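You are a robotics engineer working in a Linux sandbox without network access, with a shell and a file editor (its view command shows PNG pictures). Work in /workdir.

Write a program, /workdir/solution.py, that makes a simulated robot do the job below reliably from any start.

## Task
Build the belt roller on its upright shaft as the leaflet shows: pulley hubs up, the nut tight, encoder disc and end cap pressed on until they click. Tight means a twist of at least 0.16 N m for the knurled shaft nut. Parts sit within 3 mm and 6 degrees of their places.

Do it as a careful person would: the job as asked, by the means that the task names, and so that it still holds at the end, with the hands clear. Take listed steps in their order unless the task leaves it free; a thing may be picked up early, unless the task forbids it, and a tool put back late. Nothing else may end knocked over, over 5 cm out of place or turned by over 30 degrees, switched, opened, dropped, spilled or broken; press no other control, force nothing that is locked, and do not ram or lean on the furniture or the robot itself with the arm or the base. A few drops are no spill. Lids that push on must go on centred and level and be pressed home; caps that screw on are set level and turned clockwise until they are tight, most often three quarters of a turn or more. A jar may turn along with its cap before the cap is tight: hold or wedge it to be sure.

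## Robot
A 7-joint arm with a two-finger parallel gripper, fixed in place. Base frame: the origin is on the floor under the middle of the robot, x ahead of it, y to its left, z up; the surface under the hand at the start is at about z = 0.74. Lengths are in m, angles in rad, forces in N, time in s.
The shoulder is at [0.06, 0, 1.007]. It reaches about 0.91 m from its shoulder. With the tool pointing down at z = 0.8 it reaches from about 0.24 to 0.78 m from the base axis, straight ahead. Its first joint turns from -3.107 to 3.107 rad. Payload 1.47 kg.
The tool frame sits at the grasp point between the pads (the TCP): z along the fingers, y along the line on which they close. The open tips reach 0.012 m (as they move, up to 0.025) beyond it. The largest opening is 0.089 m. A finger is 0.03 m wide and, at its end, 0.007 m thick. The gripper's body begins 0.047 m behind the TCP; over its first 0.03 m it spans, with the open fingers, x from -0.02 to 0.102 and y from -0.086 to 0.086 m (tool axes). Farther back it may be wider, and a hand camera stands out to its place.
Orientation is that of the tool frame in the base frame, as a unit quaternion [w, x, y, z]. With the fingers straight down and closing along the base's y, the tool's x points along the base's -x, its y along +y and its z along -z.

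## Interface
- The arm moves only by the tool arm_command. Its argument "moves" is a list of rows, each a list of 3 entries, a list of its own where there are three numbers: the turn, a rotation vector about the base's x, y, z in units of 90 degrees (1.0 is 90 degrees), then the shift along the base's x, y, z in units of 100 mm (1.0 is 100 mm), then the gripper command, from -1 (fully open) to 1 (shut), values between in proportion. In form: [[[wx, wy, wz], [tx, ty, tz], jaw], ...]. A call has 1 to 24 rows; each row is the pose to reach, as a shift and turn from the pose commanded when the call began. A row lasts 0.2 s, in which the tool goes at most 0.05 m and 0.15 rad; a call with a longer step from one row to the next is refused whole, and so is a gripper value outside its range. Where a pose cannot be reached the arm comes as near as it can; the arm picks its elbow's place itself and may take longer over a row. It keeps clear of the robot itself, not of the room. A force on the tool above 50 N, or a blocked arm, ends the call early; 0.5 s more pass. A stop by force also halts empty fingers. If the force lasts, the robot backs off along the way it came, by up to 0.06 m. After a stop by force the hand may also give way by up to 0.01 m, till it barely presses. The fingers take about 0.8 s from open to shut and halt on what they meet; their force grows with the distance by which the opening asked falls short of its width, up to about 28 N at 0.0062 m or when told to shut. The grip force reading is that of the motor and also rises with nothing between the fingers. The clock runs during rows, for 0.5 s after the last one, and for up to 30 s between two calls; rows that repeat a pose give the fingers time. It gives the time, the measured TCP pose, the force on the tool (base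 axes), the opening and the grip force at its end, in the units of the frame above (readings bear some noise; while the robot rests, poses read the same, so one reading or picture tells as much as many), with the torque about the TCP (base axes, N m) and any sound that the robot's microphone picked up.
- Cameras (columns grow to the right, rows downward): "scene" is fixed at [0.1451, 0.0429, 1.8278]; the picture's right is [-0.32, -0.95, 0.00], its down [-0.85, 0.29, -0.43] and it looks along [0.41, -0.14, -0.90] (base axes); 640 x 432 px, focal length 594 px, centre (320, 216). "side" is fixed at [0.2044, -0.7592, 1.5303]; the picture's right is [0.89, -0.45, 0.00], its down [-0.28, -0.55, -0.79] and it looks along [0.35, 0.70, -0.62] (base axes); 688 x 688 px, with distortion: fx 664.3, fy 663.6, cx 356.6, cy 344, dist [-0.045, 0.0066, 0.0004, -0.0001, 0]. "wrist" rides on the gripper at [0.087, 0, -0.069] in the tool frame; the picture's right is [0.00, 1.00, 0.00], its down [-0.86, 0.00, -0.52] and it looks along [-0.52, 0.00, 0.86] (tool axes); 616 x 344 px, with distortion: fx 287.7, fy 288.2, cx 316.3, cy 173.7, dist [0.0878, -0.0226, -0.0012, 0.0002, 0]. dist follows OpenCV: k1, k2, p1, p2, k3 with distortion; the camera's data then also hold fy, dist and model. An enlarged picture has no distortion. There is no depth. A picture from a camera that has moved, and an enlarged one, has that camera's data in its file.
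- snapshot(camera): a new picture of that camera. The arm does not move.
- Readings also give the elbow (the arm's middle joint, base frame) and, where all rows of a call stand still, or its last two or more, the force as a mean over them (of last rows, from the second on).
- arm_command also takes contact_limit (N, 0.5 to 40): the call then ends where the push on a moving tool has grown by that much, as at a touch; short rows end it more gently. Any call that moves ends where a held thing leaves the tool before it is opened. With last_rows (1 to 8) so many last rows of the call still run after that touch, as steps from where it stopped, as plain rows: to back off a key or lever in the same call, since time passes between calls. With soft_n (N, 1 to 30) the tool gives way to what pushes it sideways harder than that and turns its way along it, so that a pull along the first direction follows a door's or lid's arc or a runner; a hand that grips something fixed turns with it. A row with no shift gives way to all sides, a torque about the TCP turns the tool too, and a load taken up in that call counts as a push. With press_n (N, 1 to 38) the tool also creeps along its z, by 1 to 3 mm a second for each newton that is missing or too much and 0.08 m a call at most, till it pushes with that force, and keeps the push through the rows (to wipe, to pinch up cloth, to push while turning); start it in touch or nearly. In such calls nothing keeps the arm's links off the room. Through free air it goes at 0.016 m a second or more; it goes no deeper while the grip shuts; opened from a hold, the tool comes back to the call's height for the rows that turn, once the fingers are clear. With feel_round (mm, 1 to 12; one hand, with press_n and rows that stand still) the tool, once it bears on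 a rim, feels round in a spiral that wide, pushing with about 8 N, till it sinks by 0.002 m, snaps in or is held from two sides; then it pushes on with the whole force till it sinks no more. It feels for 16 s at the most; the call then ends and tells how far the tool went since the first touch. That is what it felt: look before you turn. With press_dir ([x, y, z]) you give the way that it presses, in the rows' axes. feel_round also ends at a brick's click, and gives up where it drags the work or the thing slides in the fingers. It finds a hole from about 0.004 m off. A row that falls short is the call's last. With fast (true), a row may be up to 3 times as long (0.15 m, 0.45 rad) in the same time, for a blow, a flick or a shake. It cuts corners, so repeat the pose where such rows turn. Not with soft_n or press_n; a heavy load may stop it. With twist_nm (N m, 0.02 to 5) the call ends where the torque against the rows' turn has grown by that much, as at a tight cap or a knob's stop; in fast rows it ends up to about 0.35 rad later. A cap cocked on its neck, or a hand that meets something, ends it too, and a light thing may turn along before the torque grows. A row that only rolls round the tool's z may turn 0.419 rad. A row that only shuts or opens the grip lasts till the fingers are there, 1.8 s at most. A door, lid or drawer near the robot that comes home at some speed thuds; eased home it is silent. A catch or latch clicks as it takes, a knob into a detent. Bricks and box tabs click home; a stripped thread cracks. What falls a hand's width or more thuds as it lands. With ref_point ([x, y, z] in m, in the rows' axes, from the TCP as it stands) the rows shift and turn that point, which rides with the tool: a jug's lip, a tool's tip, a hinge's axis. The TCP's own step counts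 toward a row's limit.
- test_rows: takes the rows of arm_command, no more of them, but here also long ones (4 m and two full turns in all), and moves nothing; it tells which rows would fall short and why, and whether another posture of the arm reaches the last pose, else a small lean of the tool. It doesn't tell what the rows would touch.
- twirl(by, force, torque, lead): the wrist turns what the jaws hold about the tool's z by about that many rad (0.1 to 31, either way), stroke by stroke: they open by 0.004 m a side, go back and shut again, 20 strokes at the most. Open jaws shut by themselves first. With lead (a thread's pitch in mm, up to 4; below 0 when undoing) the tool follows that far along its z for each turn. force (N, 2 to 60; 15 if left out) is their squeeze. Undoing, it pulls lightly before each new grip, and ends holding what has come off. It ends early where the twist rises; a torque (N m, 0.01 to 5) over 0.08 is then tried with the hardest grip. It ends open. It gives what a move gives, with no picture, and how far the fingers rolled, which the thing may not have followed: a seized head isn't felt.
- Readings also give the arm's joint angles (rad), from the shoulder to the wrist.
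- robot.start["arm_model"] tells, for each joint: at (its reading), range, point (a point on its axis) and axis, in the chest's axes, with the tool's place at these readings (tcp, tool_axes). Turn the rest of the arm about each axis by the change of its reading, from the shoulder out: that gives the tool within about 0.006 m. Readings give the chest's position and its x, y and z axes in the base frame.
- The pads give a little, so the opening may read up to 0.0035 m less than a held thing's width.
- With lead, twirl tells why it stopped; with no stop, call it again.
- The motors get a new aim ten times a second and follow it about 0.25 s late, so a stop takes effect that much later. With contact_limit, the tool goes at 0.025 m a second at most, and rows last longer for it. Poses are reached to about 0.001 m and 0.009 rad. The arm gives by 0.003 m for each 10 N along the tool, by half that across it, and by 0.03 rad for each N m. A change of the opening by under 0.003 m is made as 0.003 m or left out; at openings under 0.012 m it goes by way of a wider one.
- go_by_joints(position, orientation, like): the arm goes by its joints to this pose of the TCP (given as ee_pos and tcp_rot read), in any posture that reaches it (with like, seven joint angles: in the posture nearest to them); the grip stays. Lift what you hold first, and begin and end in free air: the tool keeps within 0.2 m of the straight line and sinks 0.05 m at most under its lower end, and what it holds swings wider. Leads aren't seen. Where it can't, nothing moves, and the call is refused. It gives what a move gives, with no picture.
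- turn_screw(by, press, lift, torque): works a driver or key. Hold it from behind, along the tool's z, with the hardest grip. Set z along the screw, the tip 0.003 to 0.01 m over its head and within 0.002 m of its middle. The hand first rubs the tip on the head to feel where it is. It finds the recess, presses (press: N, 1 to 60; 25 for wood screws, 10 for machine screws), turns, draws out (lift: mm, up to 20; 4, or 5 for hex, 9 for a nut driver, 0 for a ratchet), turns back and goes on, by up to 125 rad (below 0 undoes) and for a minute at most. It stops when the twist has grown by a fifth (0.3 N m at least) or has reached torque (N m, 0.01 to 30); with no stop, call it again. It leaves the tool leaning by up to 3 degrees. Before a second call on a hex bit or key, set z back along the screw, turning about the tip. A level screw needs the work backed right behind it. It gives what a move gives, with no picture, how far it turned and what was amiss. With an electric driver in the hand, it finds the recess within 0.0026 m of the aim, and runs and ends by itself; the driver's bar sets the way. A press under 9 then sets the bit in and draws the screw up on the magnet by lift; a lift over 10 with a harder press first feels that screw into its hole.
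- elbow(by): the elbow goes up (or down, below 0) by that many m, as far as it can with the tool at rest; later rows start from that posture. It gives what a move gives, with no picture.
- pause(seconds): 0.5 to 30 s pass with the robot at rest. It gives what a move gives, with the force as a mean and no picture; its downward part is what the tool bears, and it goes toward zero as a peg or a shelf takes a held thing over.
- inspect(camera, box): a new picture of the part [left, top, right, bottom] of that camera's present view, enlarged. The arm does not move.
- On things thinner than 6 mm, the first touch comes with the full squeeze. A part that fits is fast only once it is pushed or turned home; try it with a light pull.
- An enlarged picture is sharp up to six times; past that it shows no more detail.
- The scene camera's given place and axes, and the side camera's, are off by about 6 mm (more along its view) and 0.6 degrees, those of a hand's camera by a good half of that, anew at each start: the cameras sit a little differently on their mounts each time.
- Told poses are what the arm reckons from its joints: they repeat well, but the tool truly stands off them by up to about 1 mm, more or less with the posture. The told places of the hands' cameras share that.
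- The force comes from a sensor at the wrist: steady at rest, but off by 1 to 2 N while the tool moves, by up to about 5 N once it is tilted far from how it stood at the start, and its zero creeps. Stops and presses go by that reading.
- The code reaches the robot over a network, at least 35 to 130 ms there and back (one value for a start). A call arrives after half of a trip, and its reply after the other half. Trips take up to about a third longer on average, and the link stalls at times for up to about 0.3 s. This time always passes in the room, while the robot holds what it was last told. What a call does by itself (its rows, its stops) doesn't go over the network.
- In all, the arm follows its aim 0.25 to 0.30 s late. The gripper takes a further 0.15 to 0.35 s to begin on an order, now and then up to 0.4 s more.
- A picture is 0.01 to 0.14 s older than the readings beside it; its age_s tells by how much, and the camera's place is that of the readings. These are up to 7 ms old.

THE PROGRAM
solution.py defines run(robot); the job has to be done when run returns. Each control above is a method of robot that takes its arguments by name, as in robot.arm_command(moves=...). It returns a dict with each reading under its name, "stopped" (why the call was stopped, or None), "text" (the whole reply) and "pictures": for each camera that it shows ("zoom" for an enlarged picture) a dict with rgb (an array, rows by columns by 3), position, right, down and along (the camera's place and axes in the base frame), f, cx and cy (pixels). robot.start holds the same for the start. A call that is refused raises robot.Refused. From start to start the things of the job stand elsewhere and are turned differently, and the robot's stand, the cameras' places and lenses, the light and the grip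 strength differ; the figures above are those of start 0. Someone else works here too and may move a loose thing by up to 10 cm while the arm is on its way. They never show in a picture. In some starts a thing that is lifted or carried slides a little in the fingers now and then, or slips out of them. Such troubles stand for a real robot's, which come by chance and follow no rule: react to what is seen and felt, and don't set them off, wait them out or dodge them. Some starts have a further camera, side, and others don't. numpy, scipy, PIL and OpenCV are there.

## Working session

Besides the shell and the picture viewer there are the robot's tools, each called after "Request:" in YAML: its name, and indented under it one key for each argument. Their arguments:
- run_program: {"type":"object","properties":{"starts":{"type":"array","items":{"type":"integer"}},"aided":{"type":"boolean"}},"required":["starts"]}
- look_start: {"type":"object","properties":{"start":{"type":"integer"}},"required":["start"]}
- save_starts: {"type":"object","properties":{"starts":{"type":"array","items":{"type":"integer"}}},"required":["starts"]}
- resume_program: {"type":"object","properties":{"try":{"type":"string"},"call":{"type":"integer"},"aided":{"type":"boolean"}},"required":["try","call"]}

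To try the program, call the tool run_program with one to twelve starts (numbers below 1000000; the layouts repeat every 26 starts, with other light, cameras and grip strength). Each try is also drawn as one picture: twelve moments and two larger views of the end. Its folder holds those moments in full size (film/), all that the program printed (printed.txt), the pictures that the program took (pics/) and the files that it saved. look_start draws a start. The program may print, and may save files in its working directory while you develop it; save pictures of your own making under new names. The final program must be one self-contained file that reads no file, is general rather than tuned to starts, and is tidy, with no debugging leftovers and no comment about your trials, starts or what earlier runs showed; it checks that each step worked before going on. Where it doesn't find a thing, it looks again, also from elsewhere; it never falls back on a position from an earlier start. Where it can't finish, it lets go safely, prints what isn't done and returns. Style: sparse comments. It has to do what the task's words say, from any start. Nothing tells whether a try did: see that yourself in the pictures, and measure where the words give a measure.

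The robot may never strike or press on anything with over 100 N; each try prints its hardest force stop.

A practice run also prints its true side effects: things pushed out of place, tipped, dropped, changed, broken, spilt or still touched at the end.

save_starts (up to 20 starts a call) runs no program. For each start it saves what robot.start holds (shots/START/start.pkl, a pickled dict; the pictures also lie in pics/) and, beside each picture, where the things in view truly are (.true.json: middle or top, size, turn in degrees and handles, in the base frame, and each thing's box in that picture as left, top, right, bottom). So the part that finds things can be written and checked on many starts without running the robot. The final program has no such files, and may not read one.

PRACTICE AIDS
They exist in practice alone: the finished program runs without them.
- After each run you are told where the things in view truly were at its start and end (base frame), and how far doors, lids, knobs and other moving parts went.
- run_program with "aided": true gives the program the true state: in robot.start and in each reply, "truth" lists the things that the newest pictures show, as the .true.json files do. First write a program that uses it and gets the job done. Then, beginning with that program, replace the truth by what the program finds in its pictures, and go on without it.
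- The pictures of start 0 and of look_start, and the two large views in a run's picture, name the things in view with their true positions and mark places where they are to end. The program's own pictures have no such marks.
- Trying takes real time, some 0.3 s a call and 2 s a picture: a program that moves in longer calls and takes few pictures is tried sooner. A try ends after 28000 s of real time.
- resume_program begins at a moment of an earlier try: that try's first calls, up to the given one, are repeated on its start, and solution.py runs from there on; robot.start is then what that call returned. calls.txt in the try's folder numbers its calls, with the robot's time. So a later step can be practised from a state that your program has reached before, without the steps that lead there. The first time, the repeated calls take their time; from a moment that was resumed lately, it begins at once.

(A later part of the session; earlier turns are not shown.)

```bash
cd /workdir && cat src/f_plan.py src/g_scout.py
```

```text
JAW_GAP = 0.0045
PAD_HALF = 0.0155
QUIET_FALL = 0.07
SLIDE = 0.045
LEANS = np.radians([-165, -150, -135, -125, -105, -90, -75, -55, -35, -20, -10, 0, 10, 20, 30, 38, 45, 53, 60, 75,
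                    90, 105, 125, 135, 150, 165, 180])


def box(xs, ys, zs, spacing):
    """Points on the faces of a box given in mm."""
    steps = [np.linspace(a, b, int(np.ceil(abs(b - a) / spacing)) + 1) for a, b in (xs, ys, zs)]
    grid = np.stack(np.meshgrid(*steps, indexing="ij"), -1)
    inner = np.zeros(grid.shape[:3], bool)
    inner[1:-1, 1:-1, 1:-1] = True
    return grid[~inner] * MM


def mirrored(points):
    return np.vstack([points, points * [1, -1, 1]])


BODY = np.vstack([
    box((-20, 28), (-52, 52), (-72, -47), 9), box((-37, 37), (-52, 52), (-150, -80), 11),
    box((-56, -37), (-16, 16), (-120, -83), 9), box((-10, 10), (-62, -42), (-172, -155), 10),
    box((-12.5, 12.5), (-12.5, 12.5), (-12.5, 12.5), 7) @ turn([0, -0.545, 0]).T + [0.093, 0, -0.083],
    box((0, 58), (-5, 5), (-5, 5), 8) @ turn([0, -0.6, 0]).T + [0.037, 0, -0.123]])
FLANGE = np.outer(np.arange(-0.29, -0.15, 0.02), UP)
# From the wrist, along the forearm's axis and the wrist's: the forearm bulges to one side.
FOREARM = np.array([(0, 10), (0, -20), (0, -50), (-40, -50), (-80, -40), (-120, -20), (-160, 0), (-210, 0), (-260, 0),
                    (-310, 0)]) * MM


def finger(narrow, wide):
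    """One finger's pad, back and knuckle, over the range of openings."""
    tip, inner, outer = max(tip_reach(narrow), tip_reach(wide)) / MM, narrow / MM / 2, wide / MM / 2
    knuckle = [box((-14, 14), (outer + 10 + out, outer + 10 + out), (tip - 44 - 0.7 * out,) * 2, 7)
               for out in range(0, 40, 7)]
    return (box((-15.5, 15.5), (inner, outer + 7), (tip - 40, tip), 6.3),
            box((-9, 9), (outer + 7, outer + 13), (tip - 50, tip - 9), 7), np.vstack(knuckle))


def hand(narrow, wide):
    """The hand as groups of points, each with the room it needs beside and below it."""
    pad, back, knuckle = finger(narrow, wide)
    return [(mirrored(np.vstack([pad, back])), 0.002, 0.0007),
            (np.vstack([mirrored(knuckle), BODY]), 0.006, 0.006), (FLANGE, 0.05, 0.045)]


@dataclass
class Grip:
    p: np.ndarray
    rot: np.ndarray
    width: float
    held: Thing
    direct: bool
    cost: float


def pad_places(lean, kind, band):
    """Where a part's middle may lie between the pads, with its axis at this lean, and what each place costs."""
    radius, low, high = band
    tip, up = tip_reach(2 * radius), np.array([np.sin(lean), -np.cos(lean)])
    middles = np.dstack(np.meshgrid(np.arange(-13, 14) * 0.0015, tip + np.arange(-20, 8) * 0.0007)).reshape(-1, 2)
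    touch = middles[:, None] + np.linspace(low - high, high - low, 41)[:, None] / 2 * up
    overlap = (high - low) * np.min([np.mean((np.abs(touch[..., 0] + dx) < PAD_HALF) & (touch[..., 1] + dz < tip), 1)
                                     for dx, dz in ((0.001, 0), (-0.001, 0), (0, 0.0005))], axis=0)
    places = middles - up * (low + high) / 2
    keep = overlap > min(0.003, 0.8 * (high - low))
    if radius < kind.radius:
        pad_corners = np.array([[x, z] for x in (-PAD_HALF, PAD_HALF) for z in (tip, tip - 0.04)])
        keep &= (pad_corners @ up).min() - places @ up > low + 0.0006
    costs = 700 * np.maximum(0.0065 - overlap, 0) + 10 * np.abs(middles[:, 0]) + 40 * (tip - middles[:, 1])
    order = np.flatnonzero(keep)[np.argsort(costs[keep])]
    return np.insert(places[order], 1, 0, axis=1), costs[order]


class Planner:
    """Plans against a height map of the bench, so that whatever is clear stays clear on the way straight up."""

    def __init__(self, bench, model, without=None):
        self.bench, self.model, self.without = bench, model, without
        self.maps = {}

    def heights(self, points, margin):
        if margin not in self.maps:
            self.maps[margin] = self.bench.heights(margin, self.without)
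        at = cells(points)
        return self.maps[margin][at[..., 0], at[..., 1]]

    def lift(self, groups, p, rot, extra=0.0):
        """How far the tool has to rise from each of these poses to be clear."""
        needs = []
        for points, margin, headroom in groups:
            points = p[..., None, :] + points @ np.swapaxes(rot, -1, -2)
            needs.append((self.heights(points, margin + extra) + headroom - points[..., 2]).max(-1))
        return np.max(needs, axis=0)

    def arm_is_clear(self, q):
        _, _, joints, axes = self.model.forward(q)
        links = np.vstack([joints[5] + FOREARM @ axes[4:6], (joints[5] + joints[6]) / 2,
                           joints[3] + np.outer((-0.06, 0.06), axes[3])])
        return np.all(self.heights(links, 0.06) + 0.055 < links[:, 2])

    def posture(self, p, rot, seed=None):
        """Joint angles that reach the pose with wrist, forearm and elbow clear, or None."""
        q = self.model.solve(p, rot, seed)
        return q if q is not None and self.arm_is_clear(q) else None

    def crossing(self, start, goal, groups, higher=0.0):
        """Poses for going up, across and down from one pose to another."""
        spin = turn_between(start[1], goal[1])
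        travel = np.linalg.norm((goal[0] - start[0])[:2]) + 0.15 * np.linalg.norm(spin)
        shares = np.linspace(0, 1, int(travel / 0.008) + 2)
        places, rots = start[0] + np.outer(shares, goal[0] - start[0]), turn(np.outer(shares, spin)) @ start[1]
        lifts = self.lift(groups, places, rots)
        between = np.minimum(shares, 1 - shares) * travel > 0.03
        if between.any():
            lifts[between] = self.lift(groups, places[between], rots[between], 0.008)
        lowest = self.lift([(groups[0][0], 0.002, 0.0)], places * [0, 0, 1] + [0.3, 0, 0], rots)
        height = np.max(places[:, 2] + np.maximum(lifts + 0.012, lowest + 0.04)) + higher
        return [(np.r_[p[:2], max(p[2], height)], rot) for p, rot in (start, goal)] + [goal]

    def can_follow(self, q, poses):
        """Whether the arm stays clear, and within its range, in the postures that it will take along these poses."""
        for (a, a_rot), (b, b_rot) in zip(poses, poses[1:]):
            spin = turn_between(a_rot, b_rot)
            count = int(np.ceil(max(np.linalg.norm(b - a) / 0.025, np.linalg.norm(spin) / 0.12)))
            for share in np.arange(1, count + 1) / max(count, 1):
                before, q = q, self.model.follow(q, a + share * (b - a), turn(share * spin) @ a_rot)
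                if q is None or np.abs(q - before).max() > 0.6 or not self.arm_is_clear(q):
                    return False
        return True

    def route(self, q, start, goal, groups, carrying, sink):
        """Poses that lead to the goal and leave room to sink from there, or None. What is carried is kept low."""
        level, tip = self.bench.level, self.bench.tip

        def works(poses):
            return self.can_follow(q, [start, *poses, (goal[0] - sink * UP, goal[1])])

        def through(*vias):
            stops = [start, *vias, goal]
            return [pose for a, b in zip(stops, stops[1:]) for pose in self.crossing(a, b, groups)[:2]] + [goal]

        def fingers_down(p):
            return tool_axes(self.model.azimuth(p))

        def cost(poses):
            places = np.array([start[0]] + [p for p, _ in poses])
            steps, above = np.diff(places, axis=0), (places[1:, 2] + places[:-1, 2]) / 2 - level
            spins = sum(np.linalg.norm(turn_between(a[1], b[1])) * (1 + 8 * carrying * (b[0][2] - level))
                        for a, b in zip([start] + poses, poses))
            return np.linalg.norm(steps, axis=1) @ (1 + 20 * carrying * above) + 0.08 * spins

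        options = [self.crossing(start, goal, groups, higher) for higher in (0, 0.05, 0.12)]
        if not (carrying and options[0][0][0][2] > max(level + 0.12, start[0][2] + 0.03)):
            if direct := next(filter(works, options), None):
                return direct
        spots = [goal[0] + radius * heading(a) for radius in (0.07, 0.12) for a in np.arange(12) * np.pi / 6]
        spots += [np.array([x, tip[1] + y, 0]) for x in (0.42, 0.53) for y in (-0.3, -0.15, 0, 0.15, 0.3)]
        spots += [start[0] + 0.08 * heading(a) for a in np.arange(6) * np.pi / 3]
        options.append(through(*((p, fingers_down(p)) for p, _ in (start, goal))))
        for spot in spots:
            via = np.r_[spot[:2], level if carrying else min(start[0][2], goal[0][2])]
            options += [through((via, rot)) for rot in (goal[1], start[1], fingers_down(spot))]
        return next(filter(works, sorted(options, key=cost)), None)

    def threadings(self, held, width):
        """Ways to bring a held part down the shaft, best first: cost, tool rotation, the part's lowest height."""
        tip, half = self.bench.tip, held.kind.height / 2
        seat = np.r_[tip[:2], self.bench.rest_for(held.kind) + half]
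        upright = frame_on(held.axis).T
        ahead = self.model.azimuth(tip) - np.arctan2(*upright[1::-1, 1]) - np.pi / 2
        yaws = np.radians(np.arange(-150, 151, 15))
        rots = turn(np.outer(ahead + yaws, UP)) @ upright
        lifts = np.maximum(self.lift(hand(width, width + 2 * JAW_GAP), seat - rots @ held.p, rots), 0)
        lean = np.arccos(-held.axis[2])
        costs = (np.where(lifts > QUIET_FALL, 9 + 50 * (lifts - QUIET_FALL), 0) + 5 * lifts + 1.2 * lean ** 2
                 + 0.4 * np.abs(np.abs(yaws) - min(2 * lean, 1.0)) + 2 * (held.axis[0] < -0.2))
        for k in np.argsort(costs):
            low = seat + UP * lifts[k]
            if lifts[k] < 0.003 or low[2] + half < tip[2] - 0.03:
                q = self.posture(tip + UP * (half + 0.025) - rots[k] @ held.p, rots[k])
                if q is not None and self.posture(low - rots[k] @ held.p, rots[k], q) is not None:
                    yield costs[k], rots[k], low[2]

    def settings(self, held, width):
        """Ways to set a held part down on free bench, upright or else on its side: cost, TCP, tool rotation."""
        spot, groups = self.bench.free_spot(self.without), hand(width, width + 2 * JAW_GAP)
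        upright = frame_on(held.axis).T
        for cost, base in [(0, upright)] + [(6, turn(upright[:, 1] * a) @ upright) for a in (-np.pi / 2, np.pi / 2)]:
            ahead = self.model.azimuth(spot) - np.arctan2(*base[1::-1, 1]) - np.pi / 2
            for yaw in np.radians([0, 45, -45, 90, -90, 135, -135]):
                rot = turn(UP * (ahead + yaw)) @ base
                p = spot - rot @ held.p * [1, 1, 0] - UP * (held.placed(held.kind.shape.rings[0]) @ rot[2]).min()
                lift = max(self.lift(groups, p, rot), 0)
                if lift < 0.012 and self.posture(p, rot) is not None:
                    yield cost + 400 * lift, p + UP * lift, rot

    def can_lift(self, p, rot):
        q = self.posture(p, rot)
        raised = p + 0.05 * UP + 0.003 * heading(self.model.azimuth(p))
        return q is not None and self.posture(raised, rot, q) is not None

    def pinch(self, part):
        """A pose for sliding an upright part nearer with the pads' corners and the arm stretched, or None."""
        azimuth, width = self.model.azimuth(part.p), 2 * part.kind.radius
        for lean in np.radians((60, 52, 45)):
            rot, out = tool_axes(azimuth, lean), heading(azimuth)
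            p = np.r_[part.p[:2], self.bench.level + 0.0025] + 0.002 * out - rot @ [-PAD_HALF, 0, tip_reach(width)]
            if self.lift(hand(width, width + 2 * JAW_GAP), np.linspace(p, p - SLIDE * out, 6), rot).max() <= 0:
                return p, rot
        return None

    def face_grips(self, part):
        """Grips on the ends of a part that lies on its side, to move it to where there is room."""
        width = part.kind.height
        groups, tip = hand(width, width + 2 * JAW_GAP), tip_reach(width)
        places = [np.array([x, 0, tip - depth]) for x in (0, 0.009, -0.009) for depth in (0.005, 0.001)]
        for place, lean, y in itertools.product(places, sorted(LEANS, key=abs), (part.axis, -part.axis)):
            z = turn(y * lean) @ unit(y[2] * y - UP)
            rot = np.c_[np.cross(y, z), y, z]
            p = part.p - rot @ place
            if z[2] < -0.45 and self.lift(groups, p, rot) <= 0 and self.can_lift(p, rot):
                yield Grip(p, rot, width, Thing(part.kind, place, rot.T @ part.rot), False, 30)

    def grips(self, part, to_shaft=True):
        """Grips on a part, best first. A direct one goes on to the shaft, any other to the bench first."""
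        kind, queue, count = part.kind, [], itertools.count()
        places = functools.cache(lambda lean, band: pad_places(lean, kind, kind.bands[band]))

        def held_at(place, lean):
            return Thing(kind, place, turn([0, np.pi - lean, 0]))

        @functools.cache
        def onward(lean, band, index):
            held, width = held_at(places(lean, band)[0][index], lean), 2 * kind.bands[band][0]
            ways = [(cost, True) for cost, *_ in itertools.islice(self.threadings(held, width), int(to_shaft))]
            if not ways or ways[0][0] > 7:
                ways += [(cost + 7, False) for cost, *_ in itertools.islice(self.settings(held, width), 1)]
            return min(ways, default=(np.inf, False))

        for axis in [part.axis, -part.axis][:1 + kind.two_faced]:
            level = unit(np.cross(UP, axis)) if abs(axis[2]) < 0.999 else unit(np.cross(heading(0), axis))
            for around, lean in itertools.product(np.radians(np.arange(0, 360, 15)), LEANS):
                y = turn(axis * around) @ level
                z = turn(y * lean) @ -axis
                rot = np.c_[np.cross(y, z), y, z]
                if z[2] < -0.45 and abs(y[2]) < 0.65:
                    aside = np.angle(np.exp(1j * (np.arctan2(y[1], y[0]) + np.pi / 2 - self.model.azimuth(part.p))))
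                    cost = 0.25 * aside ** 2 + 2 * abs(y[2]) + 0.5 * (1 + z[2])
                    for band in range(len(kind.bands)):
                        if len(places(lean, band)[1]):
                            least = places(lean, band)[1][0] + 2 * (len(kind.bands) - 1 - band)
                            queue.append((cost + least + onward(lean, band, 0)[0], next(count), (rot, lean, band)))
        heapq.heapify(queue)
        while queue and queue[0][0] < np.inf:
            cost, _, entry = heapq.heappop(queue)
            if isinstance(entry, Grip):
                yield entry
                continue
            rot, lean, band = entry
            (offsets, costs), width = places(lean, band), 2 * kind.bands[band][0]
            groups, spots = hand(width, width + 2 * JAW_GAP), part.p - offsets @ rot.T
            clear = np.flatnonzero(self.lift(groups[:1], spots, rot) <= 0)
            clear = np.r_[clear[:12], clear[12::4]]
            clear = clear[self.lift(groups[1:], spots[clear], rot) <= 0][:12] if len(clear) else clear
            if len(clear):
                cramped = self.lift(groups, spots[clear], rot, 0.003) > 0
                k = clear[np.argmin(costs[clear] + 1.5 * cramped)]
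                if self.can_lift(spots[k], rot):
                    further, direct = onward(lean, band, k)
                    cost += np.min(costs[clear] + 1.5 * cramped) - costs[0] + further - onward(lean, band, 0)[0]
                    grip = Grip(spots[k], rot, width, held_at(offsets[k], lean), direct, cost)
                    heapq.heappush(queue, (cost, next(count), grip))
        if abs(part.axis[2]) < 0.6:
            yield from self.face_grips(part)


READY = np.array([0.43, 0.0, 1.08]), tool_axes(0, np.radians(15))
SURVEY_BOX = np.array([0.174, 0, 0.852, 0.65])
ROUND_THE_SHAFT = [(-135, 0, 0, 0), (-90, 0, -0.01, -0.09), (-70, 35, -0.06, 0.07), (-20, 0, -0.02, 0.09),
                   (0, 35, -0.1, 0), (20, 0, -0.02, -0.09), (70, 35, -0.06, -0.07), (90, 0, -0.01, 0.09),
                   (135, 0, 0, 0)]


class Scout:
    """Moves the hand about and keeps the picture of the bench up to date."""

    def __init__(self, robot):
        self.arm, self.bench = Arm(robot), Bench()
        self.camera = Camera(self.arm)
        self.chance = np.random.default_rng(0)

    def planner(self, without=None):
        return Planner(self.bench, self.arm.model, without)

    def step(self, p, rot=None, **options):
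        stop = self.arm.move(p, rot, dwell=1, **options)
        if stop or np.linalg.norm(self.arm.p - p) > 0.008:
            raise Trouble(stop or "the arm fell short")

    def travel(self, p, rot, load=None, sink=0.0):
        """Moves the hand to a pose if there is a clear way, and tells whether there was."""
        arm = self.arm
        groups = hand(arm.opening, arm.opening)
        if load:
            groups.append((load.placed(load.kind.shape.rings[0]), 0.003, 0.0))
        poses = self.planner().route(arm.q, (arm.p, arm.rot), (p, rot), groups, bool(load), sink)
        for pose in poses or ():
            if np.linalg.norm(pose[0] - arm.p) > 0.0004 or np.linalg.norm(turn_between(arm.rot, pose[1])) > 0.005:
                self.step(*pose)
        return poses is not None

    def go(self, p, rot, sink=0.0):
        """Moves the empty hand, by way of the ready pose if the arm's posture calls for it."""
        if abs(self.arm.q[2]) > 1.3 or not self.travel(p, rot, sink=sink):
            self.get_ready()
            if not self.travel(p, rot, sink=sink):
                raise NoWay("no clear way leads there")

    def get_ready(self):
        """Goes to the pose above the bench's near edge, with the elbow straight up."""
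        if self.bench.tip is not None and not self.travel(*READY):
            self.arm.move(np.r_[self.arm.p[:2], READY[0][2]], step=0.02)
        for _ in range(3):
            with contextlib.suppress(NoWay):
                if stop := self.arm.swing(self.arm.model.solve(*READY)):
                    raise Trouble(stop)
                return

    def sweep(self, columns, shift=(0, 0, 0)):
        """Pictures of the bench from above. Once the shaft is known, the hand keeps near it and off the side wall."""
        self.get_ready()
        self.arm.jaws(FULL_OPENING)
        box, views = SURVEY_BOX * np.tile(self.camera.lens["rgb"].shape[1::-1], 2), []
        for column, y in enumerate(columns):
            for x, lean in ((0.43, 15), (0.6, 22), (0.72, 31))[::(-1) ** column]:
                p = np.array([x, y, 1.04]) + shift
                if self.bench.tip is not None:
                    p[1] = np.clip(p[1], self.bench.tip[1] - 0.42, self.bench.tip[1] + 0.42)
                self.step(p, tool_axes(0, np.radians(lean)))
                views.append(self.camera.window(box))
        self.step(*READY)
        return views

    def survey(self, views=()):
        """Finds the loose parts, looking again from elsewhere while some are missing."""
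        bench, visited = self.bench, []
        for attempt in range(3):
            if attempt or not views:
                shift = self.chance.uniform([-0.06, -0.06, -0.01], [-0.02, 0.06, 0.01])
                views = [*self.sweep((0.36, 0.12, -0.12, -0.36), shift), *views[:12]]
            bench.find_fixtures(views)
            for part in itertools.islice(filter(bench.is_new, bench.find_parts(views)), 12):
                self.take_in(part, [part.kind])
            strays = (p for p in bench.strays(views) if all(np.linalg.norm(p - other) > 0.015 for other in visited))
            for _ in range(6):
                if bench.missing() and (spot := next(strays, None)) is not None:
                    visited.append(spot)
                    self.take_in(Thing(PULLEY, spot, np.eye(3)), bench.missing())
            if not bench.missing():
                return

    def take_in(self, part, kinds):
        with contextlib.suppress(Trouble):
            self.study(part, kinds)
            self.bench.parts += [part] * self.bench.is_new(part)

    def touch(self, spot):
        """The height at which the finger tips meet something."""
        arm = self.arm
        self.go(spot + UP * (tip_reach(arm.opening) + 0.025), tool_axes(arm.model.azimuth(spot)), 0.03)
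        if not arm.rows(-0.05 * UP, step=0.002, contact_limit=3):
            raise Trouble("the bench was not felt")
        height = arm.p[2] - tip_reach(arm.opening)
        self.step(arm.p + 0.04 * UP)
        return height

    def feel_level(self):
        """Feels the bench at two places, as something may have been put on one of them."""
        bench = self.bench
        self.arm.jaws(0.028)
        low, high = sorted(self.touch(bench.free_spot(aside=aside)) for aside in (-0.2, 0.2))
        if abs(low - bench.level) > 0.006:
            raise Trouble("the fingers met something other than the bench")
        bench.level = (low + high) / 2 if high - low < 0.0015 else low
        for fixture in [bench.plate] + bench.boards:
            fixture.p[2] = bench.level
        bench.tip[2] = bench.level + SHAFT_LENGTH

    def calibrate(self):
        """Finds the camera's error on its mount, and the shaft, from pictures taken all round it."""
        arm, bench, camera = self.arm, self.bench, self.camera
        arm.jaws(FULL_OPENING)
        planner, pairs = self.planner(), []
        for yaw, lean, ahead, aside in ROUND_THE_SHAFT:
            yaw = arm.model.azimuth(bench.tip) + np.radians(yaw)
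            rot = tool_axes(yaw, np.radians(lean))
            for back in (0, 0.02, 0.04):
                p = bench.tip + turn(UP * yaw) @ [ahead, aside, 0.06] - back * heading(0)
                if planner.lift(hand(arm.opening, arm.opening), p, rot) < 0 and planner.posture(p, rot) is not None:
                    with contextlib.suppress(NoWay):
                        self.go(p, rot)
                        pairs.append((camera.look(bench.plate.p, 0.075), camera.look(bench.tip, 0.02)))
                        break
        self.adjust(pairs)

    def adjust(self, pairs):
        bench, camera = self.bench, self.camera
        marks = np.vstack([PLATE.solids[0][0], [0, 0, 0.028]])

        def placed(x):
            return Thing(PLATE, np.r_[x[6:8], bench.level], turn(UP * x[8]))

        def misses(x):
            seen = [(view, placed(x).placed(marks), pixels, 0.6) for view, pixels in plates]
            seen += [(view, x[9:], pixels, 1) for view, pixels in tips]
            gaps = [weight * (view.project(at, x[:6]) - pixels).ravel() / view.scale(np.atleast_2d(at)[0])
                    for view, at, pixels, weight in seen]
            upright = x[9:] - placed(x).p - UP * SHAFT_LENGTH
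            return np.concatenate(gaps + [0.5 * upright, 0.03 * x[:3], 0.02 * x[3:6]]) / MM

        x = np.r_[camera.error, bench.plate.p[:2], np.arctan2(*bench.plate.rot[1::-1, 0]), bench.tip]
        for reach in (0.012, 0.004, 0.002):
            plates, tips = [], []
            for far, near in pairs:
                p = seek(PLATE.shape, bench.plate.p, bench.plate.rot, far, reach)[0]
                plate = Thing(PLATE, *fit(PLATE.studs, p, bench.plate.rot, [far],
                                          leeway(0.002 * np.eye(3), [0.02 * UP]), [2, 1, 1, 0, 0]))
                if plate.score > 0.25:
                    plates.append((far, far.project(plate.placed(marks))))
                tip, score = self.tip_in(near, reach)
                if score > 0.25:
                    tips.append((near, near.project(tip)))
            x = least_squares(misses, x, loss="cauchy", f_scale=0.5, x_scale=MM).x
            camera.error, bench.plate, bench.tip = x[:6], placed(x), x[9:]
        if min(len(plates), len(tips)) < 4 or np.median(np.abs(misses(x))) > 0.6:
            raise Trouble("the pictures of the shaft do not agree")

    def tip_in(self, view, reach):
        p = seek(SHAFT_TIP, self.bench.tip, np.eye(3), view, reach)[0]
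        return fit(SHAFT_TIP, p, np.eye(3), [view], leeway(MM * view.pose()[1][:2]), [3, 2, 1, 0, 0])[::2]

    def viewpoints(self, part, hidden=0.1):
        """Tool poses from which the camera sees a part clearly and not edge on, and the direction of that view."""
        camera, planner = self.camera, self.planner()
        groups, rim = hand(FULL_OPENING, FULL_OPENING), part.placed(part.kind.shape.rings[0])
        for distance, yaw, lean, side in itertools.product((0.24, 0.31, 0.38), (0, 45, -45, 90, -90), (15, 0, 31, 45),
                                                           (0.35, -0.35)):
            rot = tool_axes(self.arm.model.azimuth(part.p) + np.radians(yaw), np.radians(lean))
            ray = rot @ (unit(np.array([side, -0.2, 1])) @ camera.axes)
            eye = part.p - distance * ray
            p = eye - rot @ camera.place
            if (abs(ray @ part.axis) > 0.28 and planner.lift(groups, p, rot, 0.01) < -0.02
                    and self.bench.behind_shaft(eye, rim).mean() <= hidden and planner.posture(p, rot) is not None):
                yield p, rot, ray

    def close_views(self, part, hidden=0.1):
        """Enlarged pictures of a part, from well apart."""
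        rays = []
        for p, rot, ray in self.viewpoints(part, hidden):
            if all(degrees_between(ray, other) > 22 for other in rays):
                rays.append(ray)
                with contextlib.suppress(NoWay):
                    self.go(p, rot)
                    if self.arm.width < FULL_OPENING:
                        self.arm.jaws(FULL_OPENING)
                    yield self.camera.look(part.p, 0.03)

    def study(self, part, kinds=None):
        """Finds a part's pose, and which of the kinds it is, from two close views, or four if these leave doubt."""
        bench, shots, views = self.bench, self.close_views(part), []
        for enough in (0.33, 0.26):
            views += itertools.islice(shots, 2)
            if len(views) < 2:
                raise Trouble(f"there is no clear view of the {part.kind.name}")
            guesses = [bench.recognise(kind, part.p, views, 0.008) for kind in kinds or [part.kind]]
            for found in sorted(guesses, key=lambda guess: -guess.score):
                if found.score > enough and bench.has_its_colour(found, views):
                    part.kind, part.p, part.rot, part.score = found.kind, found.p, found.rot, found.score
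                    return
        raise Trouble(f"the {part.kind.name} is not where it was seen")

    def sight(self, part, reach, view):
        """Where a part that should lie just so shows in a view."""
        guess = Thing(part.kind, seek(part.kind.shape, part.p, part.rot, view, reach)[0], part.rot)
        return refit(guess, view, 0.001, 0.02)
```

```bash
cd /workdir && cat src/h_job.py src/z_run.py; cat w/log.py w/drop.py w/tr.py w/ed.py
```

```text
NUT_TWIST = 0.22


class Job(Scout):
    def __init__(self, robot):
        super().__init__(robot)
        self.held, self.grip = None, None
        self.tried_grips = []

    def prepare(self):
        self.bench = Bench()
        views = self.sweep((0.12, -0.12))
        with contextlib.suppress(Trouble):
            self.bench.find_fixtures(views)
        views += self.sweep((0.36, -0.36))
        self.bench = Bench()
        self.bench.find_fixtures(views)
        self.feel_level()
        self.calibrate()
        self.survey(views)

    def has_part(self):
        return self.held is not None and self.arm.opening > self.grip.width - 0.005

    def best_grip(self, part, to_shaft):
        """The best grip that is unlike those already tried at this place."""
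        for grip in self.planner(part).grips(part, to_shaft):
            if not any(np.linalg.norm(part.p - p) < 0.005 and np.linalg.norm(turn_between(rot, grip.rot)) < 0.4
                       for p, rot in self.tried_grips):
                return grip
        return None

    def will_be_trapped(self, part):
        """Whether the growing stack would keep the fingers from a part."""
        future = copy.copy(self.bench)
        future.stack = ORDER[:len(ORDER) - 1 - ORDER[::-1].index(part.kind)]
        return (np.linalg.norm((part.p - future.tip)[:2]) < 0.07
                and next(Planner(future, self.arm.model, part).grips(part, False), None) is None)

    def candidates(self, kind):
        """Parts to take, best first, and whether each goes to the shaft or only out of the way."""
        bench = self.bench
        yield from [(part, part.kind is kind) for part in bench.parts if self.will_be_trapped(part)]
        parts = sorted(bench.parts_of(kind), key=lambda part: getattr(self.best_grip(part, True), "cost", np.inf))
        yield from [(part, True) for part in parts]
        for part in parts:
            others = sorted(bench.parts, key=lambda other: np.linalg.norm(other.p - part.p))[1:]
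            yield from [(other, False) for other in others if np.linalg.norm(other.p - part.p) < 0.07]

    def draw_nearer(self, part):
        """Slides in a part that is too far off for a proper grip. Tells whether the fingers got to it."""
        arm, width, pinch = self.arm, 2 * part.kind.radius, self.planner(part).pinch(part)
        if pinch is None or abs(part.axis[2]) < 0.95:
            return False
        (p, rot), out = pinch, heading(arm.model.azimuth(part.p))
        arm.jaws(width + 2 * JAW_GAP)
        self.go(p - SLIDE * out + 0.04 * UP, rot, 0.04)
        self.step(p - SLIDE * out, rot, step=0.004, contact_limit=4)
        arm.move(p, rot, step=0.004, contact_limit=4)
        reached = (p - arm.p) @ out < 0.004 + 0.25 * part.kind.radius
        if reached:
            arm.jaws(0)
        start = arm.p
        self.step(p - SLIDE * out, rot, step=0.004, contact_limit=8)
        if reached:
            part.p = part.p + (arm.p - start) * [1, 1, 0]
        arm.jaws(width + 2 * JAW_GAP)
        self.step(arm.p + 0.04 * UP, step=0.015)
        return reached

    def choose(self, kind):
        for part, to_shaft in self.candidates(kind):
            self.study(part)
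            grip = self.best_grip(part, to_shaft)
            if not grip and np.linalg.norm((part.p - self.arm.model.shoulder)[:2]) > 0.84 and self.draw_nearer(part):
                self.study(part)
                grip = self.best_grip(part, to_shaft)
            if grip:
                return part, grip
        raise Trouble(f"no {kind.name} is in sight that the fingers can get at")

    def pick(self, part, grip):
        arm, self.grip = self.arm, grip
        self.tried_grips.append((part.p, grip.rot))
        arm.jaws(grip.width + 2 * JAW_GAP)
        self.go(grip.p + 0.045 * UP, grip.rot, 0.045)
        view = self.camera.look(part.p, part.kind.radius + 0.008)
        p, seen = grip.p, self.sight(part, 0.004, view)
        if self.bench.behind_shaft(view.origin, part.placed(part.kind.shape.rings[0])).mean() < 0.3:
            if seen.score < (0.2 if abs(part.axis[2]) > 0.5 else 0.13):
                raise Trouble(f"the {part.kind.name} has moved")
            p = p + view.on_plane(view.project(seen.p), part.p[2]) - part.p
        self.step(p + 0.03 * UP, grip.rot)
        arm.settle(p + 0.03 * UP)
        if arm.move(p, grip.rot, step=0.004, contact_limit=4):
            if arm.p[2] > p[2] + 0.002:
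                raise Trouble("the fingers met something on the way down")
            arm.rows(0.0006 * UP)
        held = Thing(part.kind, grip.held.p + arm.rot.T @ (p - arm.p) * [1, 0, 1], grip.held.rot)
        arm.jaws(0)
        if not -0.004 < arm.opening - grip.width < 0.002:
            self.let_go()
            raise Trouble(f"the fingers did not shut on the {part.kind.name} as planned")
        self.held = held
        self.bench.parts.remove(part)
        self.step(arm.p + 0.035 * UP, step=0.012)
        self.look_in_hand()
        self.tried_grips.pop()

    def look_in_hand(self):
        """Finds how the held part has slid and tilted. A small change of distance is beyond one picture."""
        arm, held, kind = self.arm, self.held, self.held.kind
        p, rot, hinge = arm.p + arm.rot @ held.p, arm.rot @ held.rot, arm.rot[:, 1]
        view = self.camera.look(p, kind.radius + 0.009)
        ray = unit(p - view.origin)
        across = np.cross(hinge, ray)
        coarse = leeway([0.002 * across, 0.0005 * hinge], [0.08 * hinge])
        fine = leeway([0.001 * across, 0.0005 * hinge, 0.001 * ray], [0.04 * hinge])
        guesses = []
        for angle in (0, 0.2, -0.2, 0.4, -0.4, 0.65, -0.65):
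            tilted = turn(hinge * angle) @ rot
            shift = seek(kind.shape, p, tilted, view, 0.007)[0] - p
            rough = fit(kind.shape, p + shift - ray * (shift @ ray), tilted, [view], coarse, [6, 4, 2])[:2]
            guesses.append(Thing(kind, *fit(kind.shape, *rough, [view], fine, [3, 2, 1, 1, 0, 0])))
            guesses[-1].score -= 0.05 * abs(angle)
        seen = max(guesses, key=lambda guess: guess.score)
        if seen.score < 0.12 or not self.has_part():
            raise Trouble(f"the {kind.name} is not seen in the hand")
        sag = (seen.p - p) @ across * across[2] / (across[2] ** 2 + 0.1)
        seen.p -= ray * np.clip((seen.p - p - sag * UP) @ ray, -0.001, 0.001)
        self.held = Thing(kind, arm.rot.T @ (seen.p - arm.p), arm.rot.T @ seen.rot, seen.score)

    def let_go(self):
        self.arm.jaws(max(self.arm.opening, self.grip.width) + 2 * JAW_GAP)
        self.held = None

    def set_down(self):
        arm, held, planner = self.arm, self.held, self.planner()
        spot = self.bench.free_spot()
        as_it_is = 0, spot + UP * 0.04, tool_axes(arm.model.azimuth(spot))
        ways = itertools.chain(planner.settings(held, self.grip.width), [as_it_is])
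        if not any(self.travel(p + 0.025 * UP, rot, held, 0.025) for _, p, rot in ways):
            raise NoWay(f"no clear way leads to a place for the {held.kind.name}")
        arm.rows(-0.05 * UP, step=0.003, contact_limit=3)
        self.bench.parts.append(Thing(held.kind, arm.p + arm.rot @ held.p, arm.rot @ held.rot))
        self.let_go()
        self.step(arm.p + 0.045 * UP, step=0.015)

    def hover(self):
        """Brings the held part over the shaft, upright. Gives the lowest height that its middle may go to."""
        for _ in range(3):
            held = self.held
            above = self.bench.tip + UP * (held.kind.height / 2 + 0.012)
            for _, rot, low in itertools.islice(self.planner().threadings(held, self.grip.width), 5):
                if self.travel(above - rot @ held.p, rot, held, above[2] - low):
                    break
            else:
                break
            self.look_in_hand()
            if np.linalg.norm(self.held.p - held.p) < 0.0015 and degrees_between(self.held.axis, held.axis) < 3:
                rot = frame_on(rot @ self.held.axis).T @ rot
                self.step(above - 0.007 * UP - rot @ self.held.p, rot)
                self.arm.settle(above - 0.007 * UP, self.held.p)
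                return low
        raise Trouble(f"the {self.held.kind.name} does not sit well in the hand")

    def thread(self):
        arm, tip = self.arm, self.bench.tip
        low = self.hover()
        kind, point = self.held.kind, self.held.p
        if low < self.bench.rest_for(kind) + kind.height / 2 + 0.001:
            low -= 0.002
        arm.call("pause", seconds=0.5)
        top, zero, line, touched = arm.p[2], arm.force, tip.copy(), False
        for _ in range(60):
            at, push = arm.p + arm.rot @ point, arm.force - zero
            seated = at[2] < low + 0.001 or at[2] < low + 0.0045 and (touched or push[2] > 1.5)
            if seated or push[2] > 12 or not self.has_part():
                break
            if np.linalg.norm(push[:2]) > 1.2:
                aside, line = np.clip(push * 0.00012, -0.0008, 0.0008), (line + at) / 2
            else:
                aside = 0.6 * (line - at) * (push[2] < 1.5)
            if touched or push[2] > 1.5:
                touched = arm.rows(np.r_[aside[:2], -0.0015], dwell=3)
            else:
                if np.linalg.norm(aside[:2]) > 0.0003:
                    arm.rows(np.r_[aside[:2], 0], dwell=1)
                touched = arm.rows(-UP * min(at[2] - low, 0.024), step=0.004, dwell=2, contact_limit=5)
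        depth = tip[2] - (arm.p + arm.rot @ point)[2] + kind.height / 2
        if self.has_part() and depth < HANGS.get(kind, 0.03) - 0.003:
            self.step(np.r_[arm.p[:2], top + 0.007], step=0.01)
            raise Trouble(f"the {kind.name} did not go onto the shaft")
        self.let_go()
        self.step(np.r_[arm.p[:2], top + 0.01], step=0.02)

    def is_on_shaft(self, kind, bottom):
        """Whether a part is seen on the shaft at this height."""
        part = Thing(kind, np.r_[self.bench.tip[:2], bottom + kind.height / 2], np.eye(3))
        for view in itertools.islice(self.close_views(part, 1), 2):
            seen = self.sight(part, 0.002, view)
            ray = seen.p - view.origin
            share = (part.p - view.origin)[:2] @ ray[:2] / (ray[:2] @ ray[:2])
            rise = view.origin[2] + share * ray[2] - part.p[2]
            if seen.score > 0.25 and abs(rise) < 0.004 and self.bench.has_its_colour(seen, [view]):
                return True
        return False

    def straddle(self, width, tips):
        """Lowers the fingers round the shaft till their tips are at this height."""
        arm, tip = self.arm, self.bench.tip
        arm.jaws(width)
        above = np.r_[tip[:2], max(tip[2], tips) + tip_reach(width) + 0.012]
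        self.go(above, tool_axes(arm.model.azimuth(tip)), above[2] - tips - tip_reach(width))
        arm.settle(above)
        self.step(np.r_[tip[:2], tips + tip_reach(width)], step=0.004, contact_limit=5)

    def withdraw(self, width):
        self.arm.jaws(width)
        self.step(np.r_[self.arm.p[:2], self.bench.tip[2] + 0.05], step=0.015)

    def tighten(self):
        arm, seat = self.arm, self.bench.seat()
        self.straddle(0.042, seat + 0.0075)
        start = arm.p
        for _ in range(6):
            if arm.call("twirl", by=31, force=15, torque=NUT_TWIST, lead=1.75):
                break
            arm.width = 0.042
            self.step(start)
        arm.jaws(0)
        tight = "torque grew" in (arm.rows((0, 0, 0), -0.3 * UP, twist_nm=NUT_TWIST) or "")
        self.withdraw(0.042)
        if not tight:
            raise Trouble("the nut is not tight")
        if not self.is_on_shaft(NUT, seat):
            self.straddle(0.042, seat + 0.0075)
            arm.call("twirl", by=-8, force=30, lead=-1.75)
            self.withdraw(0.042)
            raise Trouble("the nut jammed before it reached the bearing")

    def has_clicked(self):
        return any("snap" in sound for sound in self.arm.sounds)

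    def press_home(self):
        """Presses harder and harder till the part clicks."""
        arm, zero = self.arm, self.arm.force[2]
        for force in (12, 22, 30, 38):
            if not self.has_clicked():
                arm.rows((0, 0, 0), dwell=8, press_n=force, soft_n=1)
        for _ in range(12):
            if self.has_clicked() or arm.force[2] - zero > 46 or arm.rows(-0.001 * UP, dwell=3):
                break
        arm.rows((0, 0, 0), dwell=8, press_n=1, soft_n=1)

    def press_disc(self):
        self.straddle(0.025, self.bench.rest_for(DISC) + 0.0045)
        self.arm.jaws(0)
        self.press_home()
        self.withdraw(0.025)
        if not self.has_clicked():
            raise Trouble("the encoder disc did not click")

    def press_cap(self):
        self.straddle(0, self.bench.rest_for(CAP) + CAP.height + 0.002)
        self.press_home()
        self.arm.rows(0.03 * UP, step=0.015)
        if not self.has_clicked():
            raise Trouble("the end cap did not click")

    def free_hand(self):
        try:
            if self.has_part():
                self.set_down()
        except Trouble:
            if self.has_part():
                self.arm.rows(-0.3 * UP, step=0.004, contact_limit=3)
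                self.let_go()
        self.held = None

    def persist(self, action, *arguments):
        for _ in range(2):
            try:
                return action(*arguments)
            except Trouble as trouble:
                print("Trying again:", trouble)
                self.get_ready()
        return action(*arguments)

    def add(self, kind):
        for _ in range(10):
            try:
                self.pick(*self.choose(kind))
                if not self.grip.direct:
                    self.set_down()
                    continue
                self.thread()
            except Trouble as trouble:
                print("Trying again:", trouble)
                self.free_hand()
            at_shaft = np.linalg.norm((self.arm.p - self.bench.tip)[:2]) < 0.05
            if at_shaft and self.persist(self.is_on_shaft, kind, self.bench.rest_for(kind)):
                return
            self.persist(self.survey)
        raise Trouble(f"the {kind.name} is not on the shaft")

    def build(self):
        self.persist(self.prepare)
        finishes = {NUT: self.tighten, DISC: self.press_disc, CAP: self.press_cap}
        for kind in ORDER:
            self.arm.sounds.clear()
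            self.add(kind)
            if kind in finishes:
                self.persist(finishes[kind])
            self.bench.stack.append(kind)


def run(robot):
    job = Job(robot)
    try:
        job.build()
    except Exception as error:
        print(f"Stopped: {error}.")
        print("Not done:", ", ".join(kind.name for kind in job.bench.wanted()))
    else:
        print("The belt roller is built: the nut is tight, and the encoder disc and the end cap have clicked.")
    for step in (job.free_hand, job.get_ready):
        with contextlib.suppress(Trouble):
            step()


import pickle,time,traceback
np.set_printoptions(precision=4,suppress=True,linewidth=200,legacy='1.25')
LOG={'close':[],'hand':[],'sight':[],'surveys':[]}
def pack(v): return dict(rgb=v.rgb,f=v.f,cx=v.middle[0]+.5,cy=v.middle[1]+.5,position=v.told_origin,right=v.told_axes[0],down=v.told_axes[1],along=v.told_axes[2])
OUT=open('trace.txt','w'); J=[None]; N=[0]
def say(*a): print(f'[{N[0]} {J[0].arm.reply["t"]:.0f}s]',*a,file=OUT,flush=True)
def mm(v): return (np.array(v)*1000).round(1)
def lean_of(h): return round(np.degrees(np.arctan2(h.axis[0],-h.axis[2])),1)
def wrap(cls,name,after):
    f=getattr(cls,name)
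    def g(s,*a,**k):
        try: r=f(s,*a,**k)
        except Trouble as e: say('TROUBLE in',name,e); raise
        after(s,r,*a,**k); return r
    setattr(cls,name,g)
TOLD=[]
class Counted:
    def __init__(s,r): s.r=r
    def __getattr__(s,n):
        f=getattr(s.r,n)
        if n in('start','Refused'): return f
        def g(**k):
            N[0]+=1; r=f(**k)
            if J[0] is not None:
                h=[l for l in r['text'].splitlines() if l.startswith('heard') or 'leant' in l or 'hardest press' in l and l not in TOLD and not TOLD.append(l)]
                opts={a:b for a,b in k.items() if a not in('moves','box','position','orientation','like','camera')}
                if r.get('stopped') or h or 'press_n' in k or 'twist_nm' in k or n in('twirl','elbow') or INSIDE and n=='arm_command' and J[0].held: say('   ',n,opts,np.array(r['ee_pos']),*([mm((J[0].bench.tip-r['ee_pos']-J[0].arm.rot@J[0].held.p)[:2])] if J[0].held else []),*([np.round(r['joint angles'],1)] if n=='elbow' else []),'F',np.round(r.get('mean force',r['wrist_force']),1),'open',r['opening'],*(['M',r['moment']] if 'twist_nm' in k else []),(r.get('stopped') or '')[:70],*h)
            return r
        return g
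LAST=[None]; SEEN=[]; SIGHT=[None]
wrap(Camera,'window',lambda s,r,box: (LAST.__setitem__(0,r),SEEN.append(r)))
def rise(s):
    part,v,seen=SIGHT[0]; ray=seen.p-v.origin
    return v.origin[2]+(part.p-v.origin)[:2]@ray[:2]/(ray[:2]@ray[:2])*ray[2]-part.p[2]
wrap(Arm,'settle',lambda s,r,g,pt=(0,0,0): say('  settled',mm(g-s.p-s.rot@pt)))
wrap(Scout,'sweep',lambda s,r,cols,sh=None: (len(LOG['surveys'])<14 and LOG['surveys'].append((len(s.bench.stack),[pack(v) for v in r]))) if len(cols)==4 else LOG.__setitem__('survey',(LOG['survey'] if cols[0]>0.2 else [])+[pack(v) for v in r]))
wrap(Scout,'adjust',lambda s,r,pairs: (LOG.update(pairs=[[pack(v) for v in p] for p in pairs],level=s.bench.level,error=s.camera.error),say('calibrated',mm(s.camera.error),s.bench.tip,s.bench.level)))
wrap(Scout,'survey',lambda s,r,*v: say('parts',len(s.bench.parts),'of',len(s.bench.wanted()),[(p.kind.name,p.p.round(3).tolist(),round(p.score,2),round(degrees_between(p.axis,UP))) for p in s.bench.parts if p.score<0.36 or p.axis[2]<0.9]))
wrap(Scout,'get_ready',lambda s,r: say('ready',s.arm.q.round(1)))
_study=Scout.study
def study(s,part,kinds=None):
    p,rot=part.p,part.rot; s.views=SEEN; SEEN.clear()
    try: _study(s,part,kinds); say('study' if not kinds or len(kinds)==1 else 'study STRAY',part.kind.name,part.p,'moved',mm(part.p-p),f'score {part.score:.2f} tilt {degrees_between(part.axis,UP):.0f}')
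    except Trouble: say('nothing at',p,part.kind.name); raise
    finally: LOG['close'].append((part.kind.name,p,rot,[pack(v) for v in s.views]))
Scout.study=study
wrap(Scout,'sight',lambda s,r,part,reach,v: (SIGHT.__setitem__(0,(part,v,r)),LOG['sight'].append((part.kind.name,part.p,part.rot,pack(v))),say('  sight',f'{r.score:.2f}',mm(v.on_plane(v.project(r.p),part.p[2])-part.p))))
def hand_log(s,r):
    LOG['hand'].append((s.held.kind.name,s.arm.p,s.arm.rot,s.grip.held.p,s.grip.held.rot,s.held.p,s.held.rot,pack(LAST[0]),s.arm.opening))
    say('  in hand',f'{s.held.score:.2f}',mm(s.held.p),lean_of(s.held),'planned',mm(s.grip.held.p),lean_of(s.grip.held),f'w {s.grip.width:.3f} open {s.arm.opening} direct {s.grip.direct} cost {s.grip.cost:.1f}','q',s.arm.q.round(1))
wrap(Job,'look_in_hand',hand_log)
wrap(Job,'hover',lambda s,r: say('  hover: low',round(r,4),'fall',mm(r-s.held.kind.height/2-s.bench.rest_for(s.held.kind)),'F',s.arm.force.round(1)))
wrap(Job,'is_on_shaft',lambda s,r,k,b: say('  on shaft',k.name,mm(rise(s)) if r else 'NO'))
wrap(Job,'set_down',lambda s,r: say('set down',s.bench.parts[-1].kind.name,s.bench.parts[-1].p))
for n in ('pick','thread','tighten','press_disc','press_cap','choose'): wrap(Job,n,lambda *a,**k:0)
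wrap(Job,'draw_nearer',lambda s,r,part: say('draw nearer',r,part.p))
wrap(Scout,'travel',lambda s,r,p,*a,**k: r or say('NOWAY',p,s.arm.q.round(1)))
wrap(Scout,'touch',lambda s,r,spot: say('calibrated touch',spot,round(r,4)))
_jaws=Arm.jaws
def jaws(s,w):
    r=_jaws(s,w); g=J[0].grip
    if w==0 and g and J[0].held is None and not -0.004<s.opening-g.width<0.002 and s.p[2]<0.85: say('SHUT on',s.opening,'want',g.width,s.p,'lean',lean_of(g.held),mm(g.held.p))
    return r
Arm.jaws=jaws
INSIDE=[]
wrap(Job,'hover',lambda s,r: INSIDE.append(1))
wrap(Job,'let_go',lambda s,r: INSIDE.clear()); wrap(Job,'free_hand',lambda s,r: INSIDE.clear())
wrap(Job,'__init__',lambda s,r,robot: J.__setitem__(0,s))
_build=Job.build
def build(s):
    try: _build(s)
    except Exception: print(traceback.format_exc()[-700:]); raise
Job.build=build
final_run=run
def run(robot):
    t0=time.process_time()
    try: final_run(Counted(robot))
    finally:
        say('end cpu',round(time.process_time()-t0)); pickle.dump(LOG,open('log.pkl','wb'))


DROPPED=set(); RNG=np.random.default_rng()
_hover=Job.hover
def hover(s):
    n=len(s.bench.stack)
    if n not in DROPPED:
        DROPPED.add(n)
        if RNG.random()<0.35: return _hover(s)
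        held=s.held; a=RNG.uniform(0,2*np.pi)
        at=s.bench.tip+RNG.uniform(0.05,0.1)*heading(a); at[2]=RNG.uniform(0.85,1.0)
        for _,rot,low in itertools.islice(s.planner().threadings(held,s.grip.width),5):
            if s.planner().lift(hand(0.04,0.04),at-rot@held.p,rot,0.005)<0 and s.travel(at-rot@held.p,rot,held):
                s.arm.jaws(s.grip.width+0.004); s.held=None; s.arm.call('pause',seconds=1.5)
                say('DROP',held.kind.name,at); s.arm.sounds.clear()
                raise Trouble('dropped '+held.kind.name)
    return _hover(s)
Job.hover=hover
# compact digest of traces
import sys,re,os,glob
def nums(s): return [float(x) for x in re.findall(r'-?\d+\.?\d*(?:e-?\d+)?',s)]
for path in [p for a in sys.argv[1:] for p in sorted(glob.glob(f"/workdir/runs/{int(a):03d}_*") if int(a)<100 else glob.glob(f"/workdir/runs/*_start{a}"))[(0 if int(a)<100 else -1):]]:
    print('==',os.path.basename(path),'layout',int(path.split('start')[1])%26)
    out=[];cur=None;mins={}
    def low(k,v): mins[k]=min(mins.get(k,9),v)
    for l in open(path+'/trace.txt'):
        l=l.strip(); n=l.split()[0][1:]; t=l.split('] ',1)[1].strip()
        t=re.sub(r'\s+',' ',t).replace('arm_command ','').replace('stopped in row','row')
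        t=re.sub(r'the force on the tool changed.*?(?= heard|$)','TOUCH',t)
        if t.startswith('study'):
            cur=t.split(' [')[0][6:]; sc,tilt=nums(t.split('score')[1])[:2]; low('study',sc); mv=nums(t.split('moved')[1])[:3]
            if tilt>5 or max(map(abs,mv))>3 or sc<0.4: out.append(f'{n} {t}')
        elif t.startswith('sight'):
            v=nums(t); low('sight',v[0])
            if v[0]<0.3 or max(map(abs,v[1:3]))>1.2: out.append(f'{n} {cur} {t}')
        elif t.startswith('in hand'):
            v=nums(t); low('hand',v[0])
            if v[0]<0.2 or max(abs(a-b) for a,b in zip(v[1:4],v[5:8]))>2.5 or abs(v[4]-v[8])>5 or 'False' in t and False: out.append(f'{n} {cur} {t.split(" q ")[0]}')
        elif t.startswith('on shaft'):
            v=nums(t.split(cur)[-1]) if cur else []
            if not v or abs(v[0])>1.7: out.append(f'{n} {t}')
        elif t.startswith('hover'):
            if nums(t)[1]>72: out.append(f'{n} {cur} {t}')
        elif t.startswith(('settled','elbow','calibrated')):
            if t.startswith('calibrated') and 'all' in os.environ.get('V',''): out.append(t)
        elif t.startswith('parts'):
            v=nums(t)
            if v[0]!=v[1] or int(n)>90: out.append(f'{n} {t}')
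        elif t.startswith("{'contact_limit'"):
            f=nums(t.split(' F ')[1])[:3]
            if 'TOUCH' in t: mins['touch']=mins.get('touch',0)+1
            if 'heard' in t or 'left' in t or 'TOUCH' in t and int(n)>45 and ': 5}' not in t or max(map(abs,f))>6: out.append(f'{n} {cur} {t}')
        elif t.startswith("{} ") and 'row' not in t and 'heard' not in t:
            f=nums(t.split(' F ')[1])[:3]; mins['plain']=mins.get('plain',0)+1
            if max(map(abs,f))>7: out.append(f'{n} {cur} {t}')
        elif t.startswith("{'press_n'"):
            if 'heard' in t: mins[cur[:7]]=nums(t)[0]
        elif t.startswith('twirl'): mins['twirls']=mins.get('twirls',0)+1; mins['nutz']=nums(t.split('}')[1])[2]
        elif t.startswith("{'twist_nm'") and 'torque grew' in t: mins['tight']=1
        elif t.startswith('TROUBLE'):
            if not out or out[-1].split(' ',4)[-1]!=t.split(' ',3)[-1]: out.append(f'{n} {t}')
        elif t.startswith('ready'): mins['ready']=mins.get('ready',0)+1
        elif t.startswith('end'): mins['end']=l.split(']')[0][1:]+' '+t[4:]
        else: out.append(f'{n} {cur} {t}')
    lim=int(os.environ.get('N',22))
    for o in out[:lim]: print('  ',o[:200])
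    if len(out)>lim: print('   ...',len(out)-lim,'more')
    print('  ',mins)
def sub(f,a,b,n=None):
    f='/workdir/'+f; s=open(f).read(); assert a in s,(f,a); open(f,'w').write(s.replace(a,b) if n is None else s.replace(a,b,n))
def between(f,a,b,new):
    f='/workdir/'+f; s=open(f).read(); i=s.index(a); j=s.index(b,i) if b else len(s); open(f,'w').write(s[:i]+new+s[j:])
```

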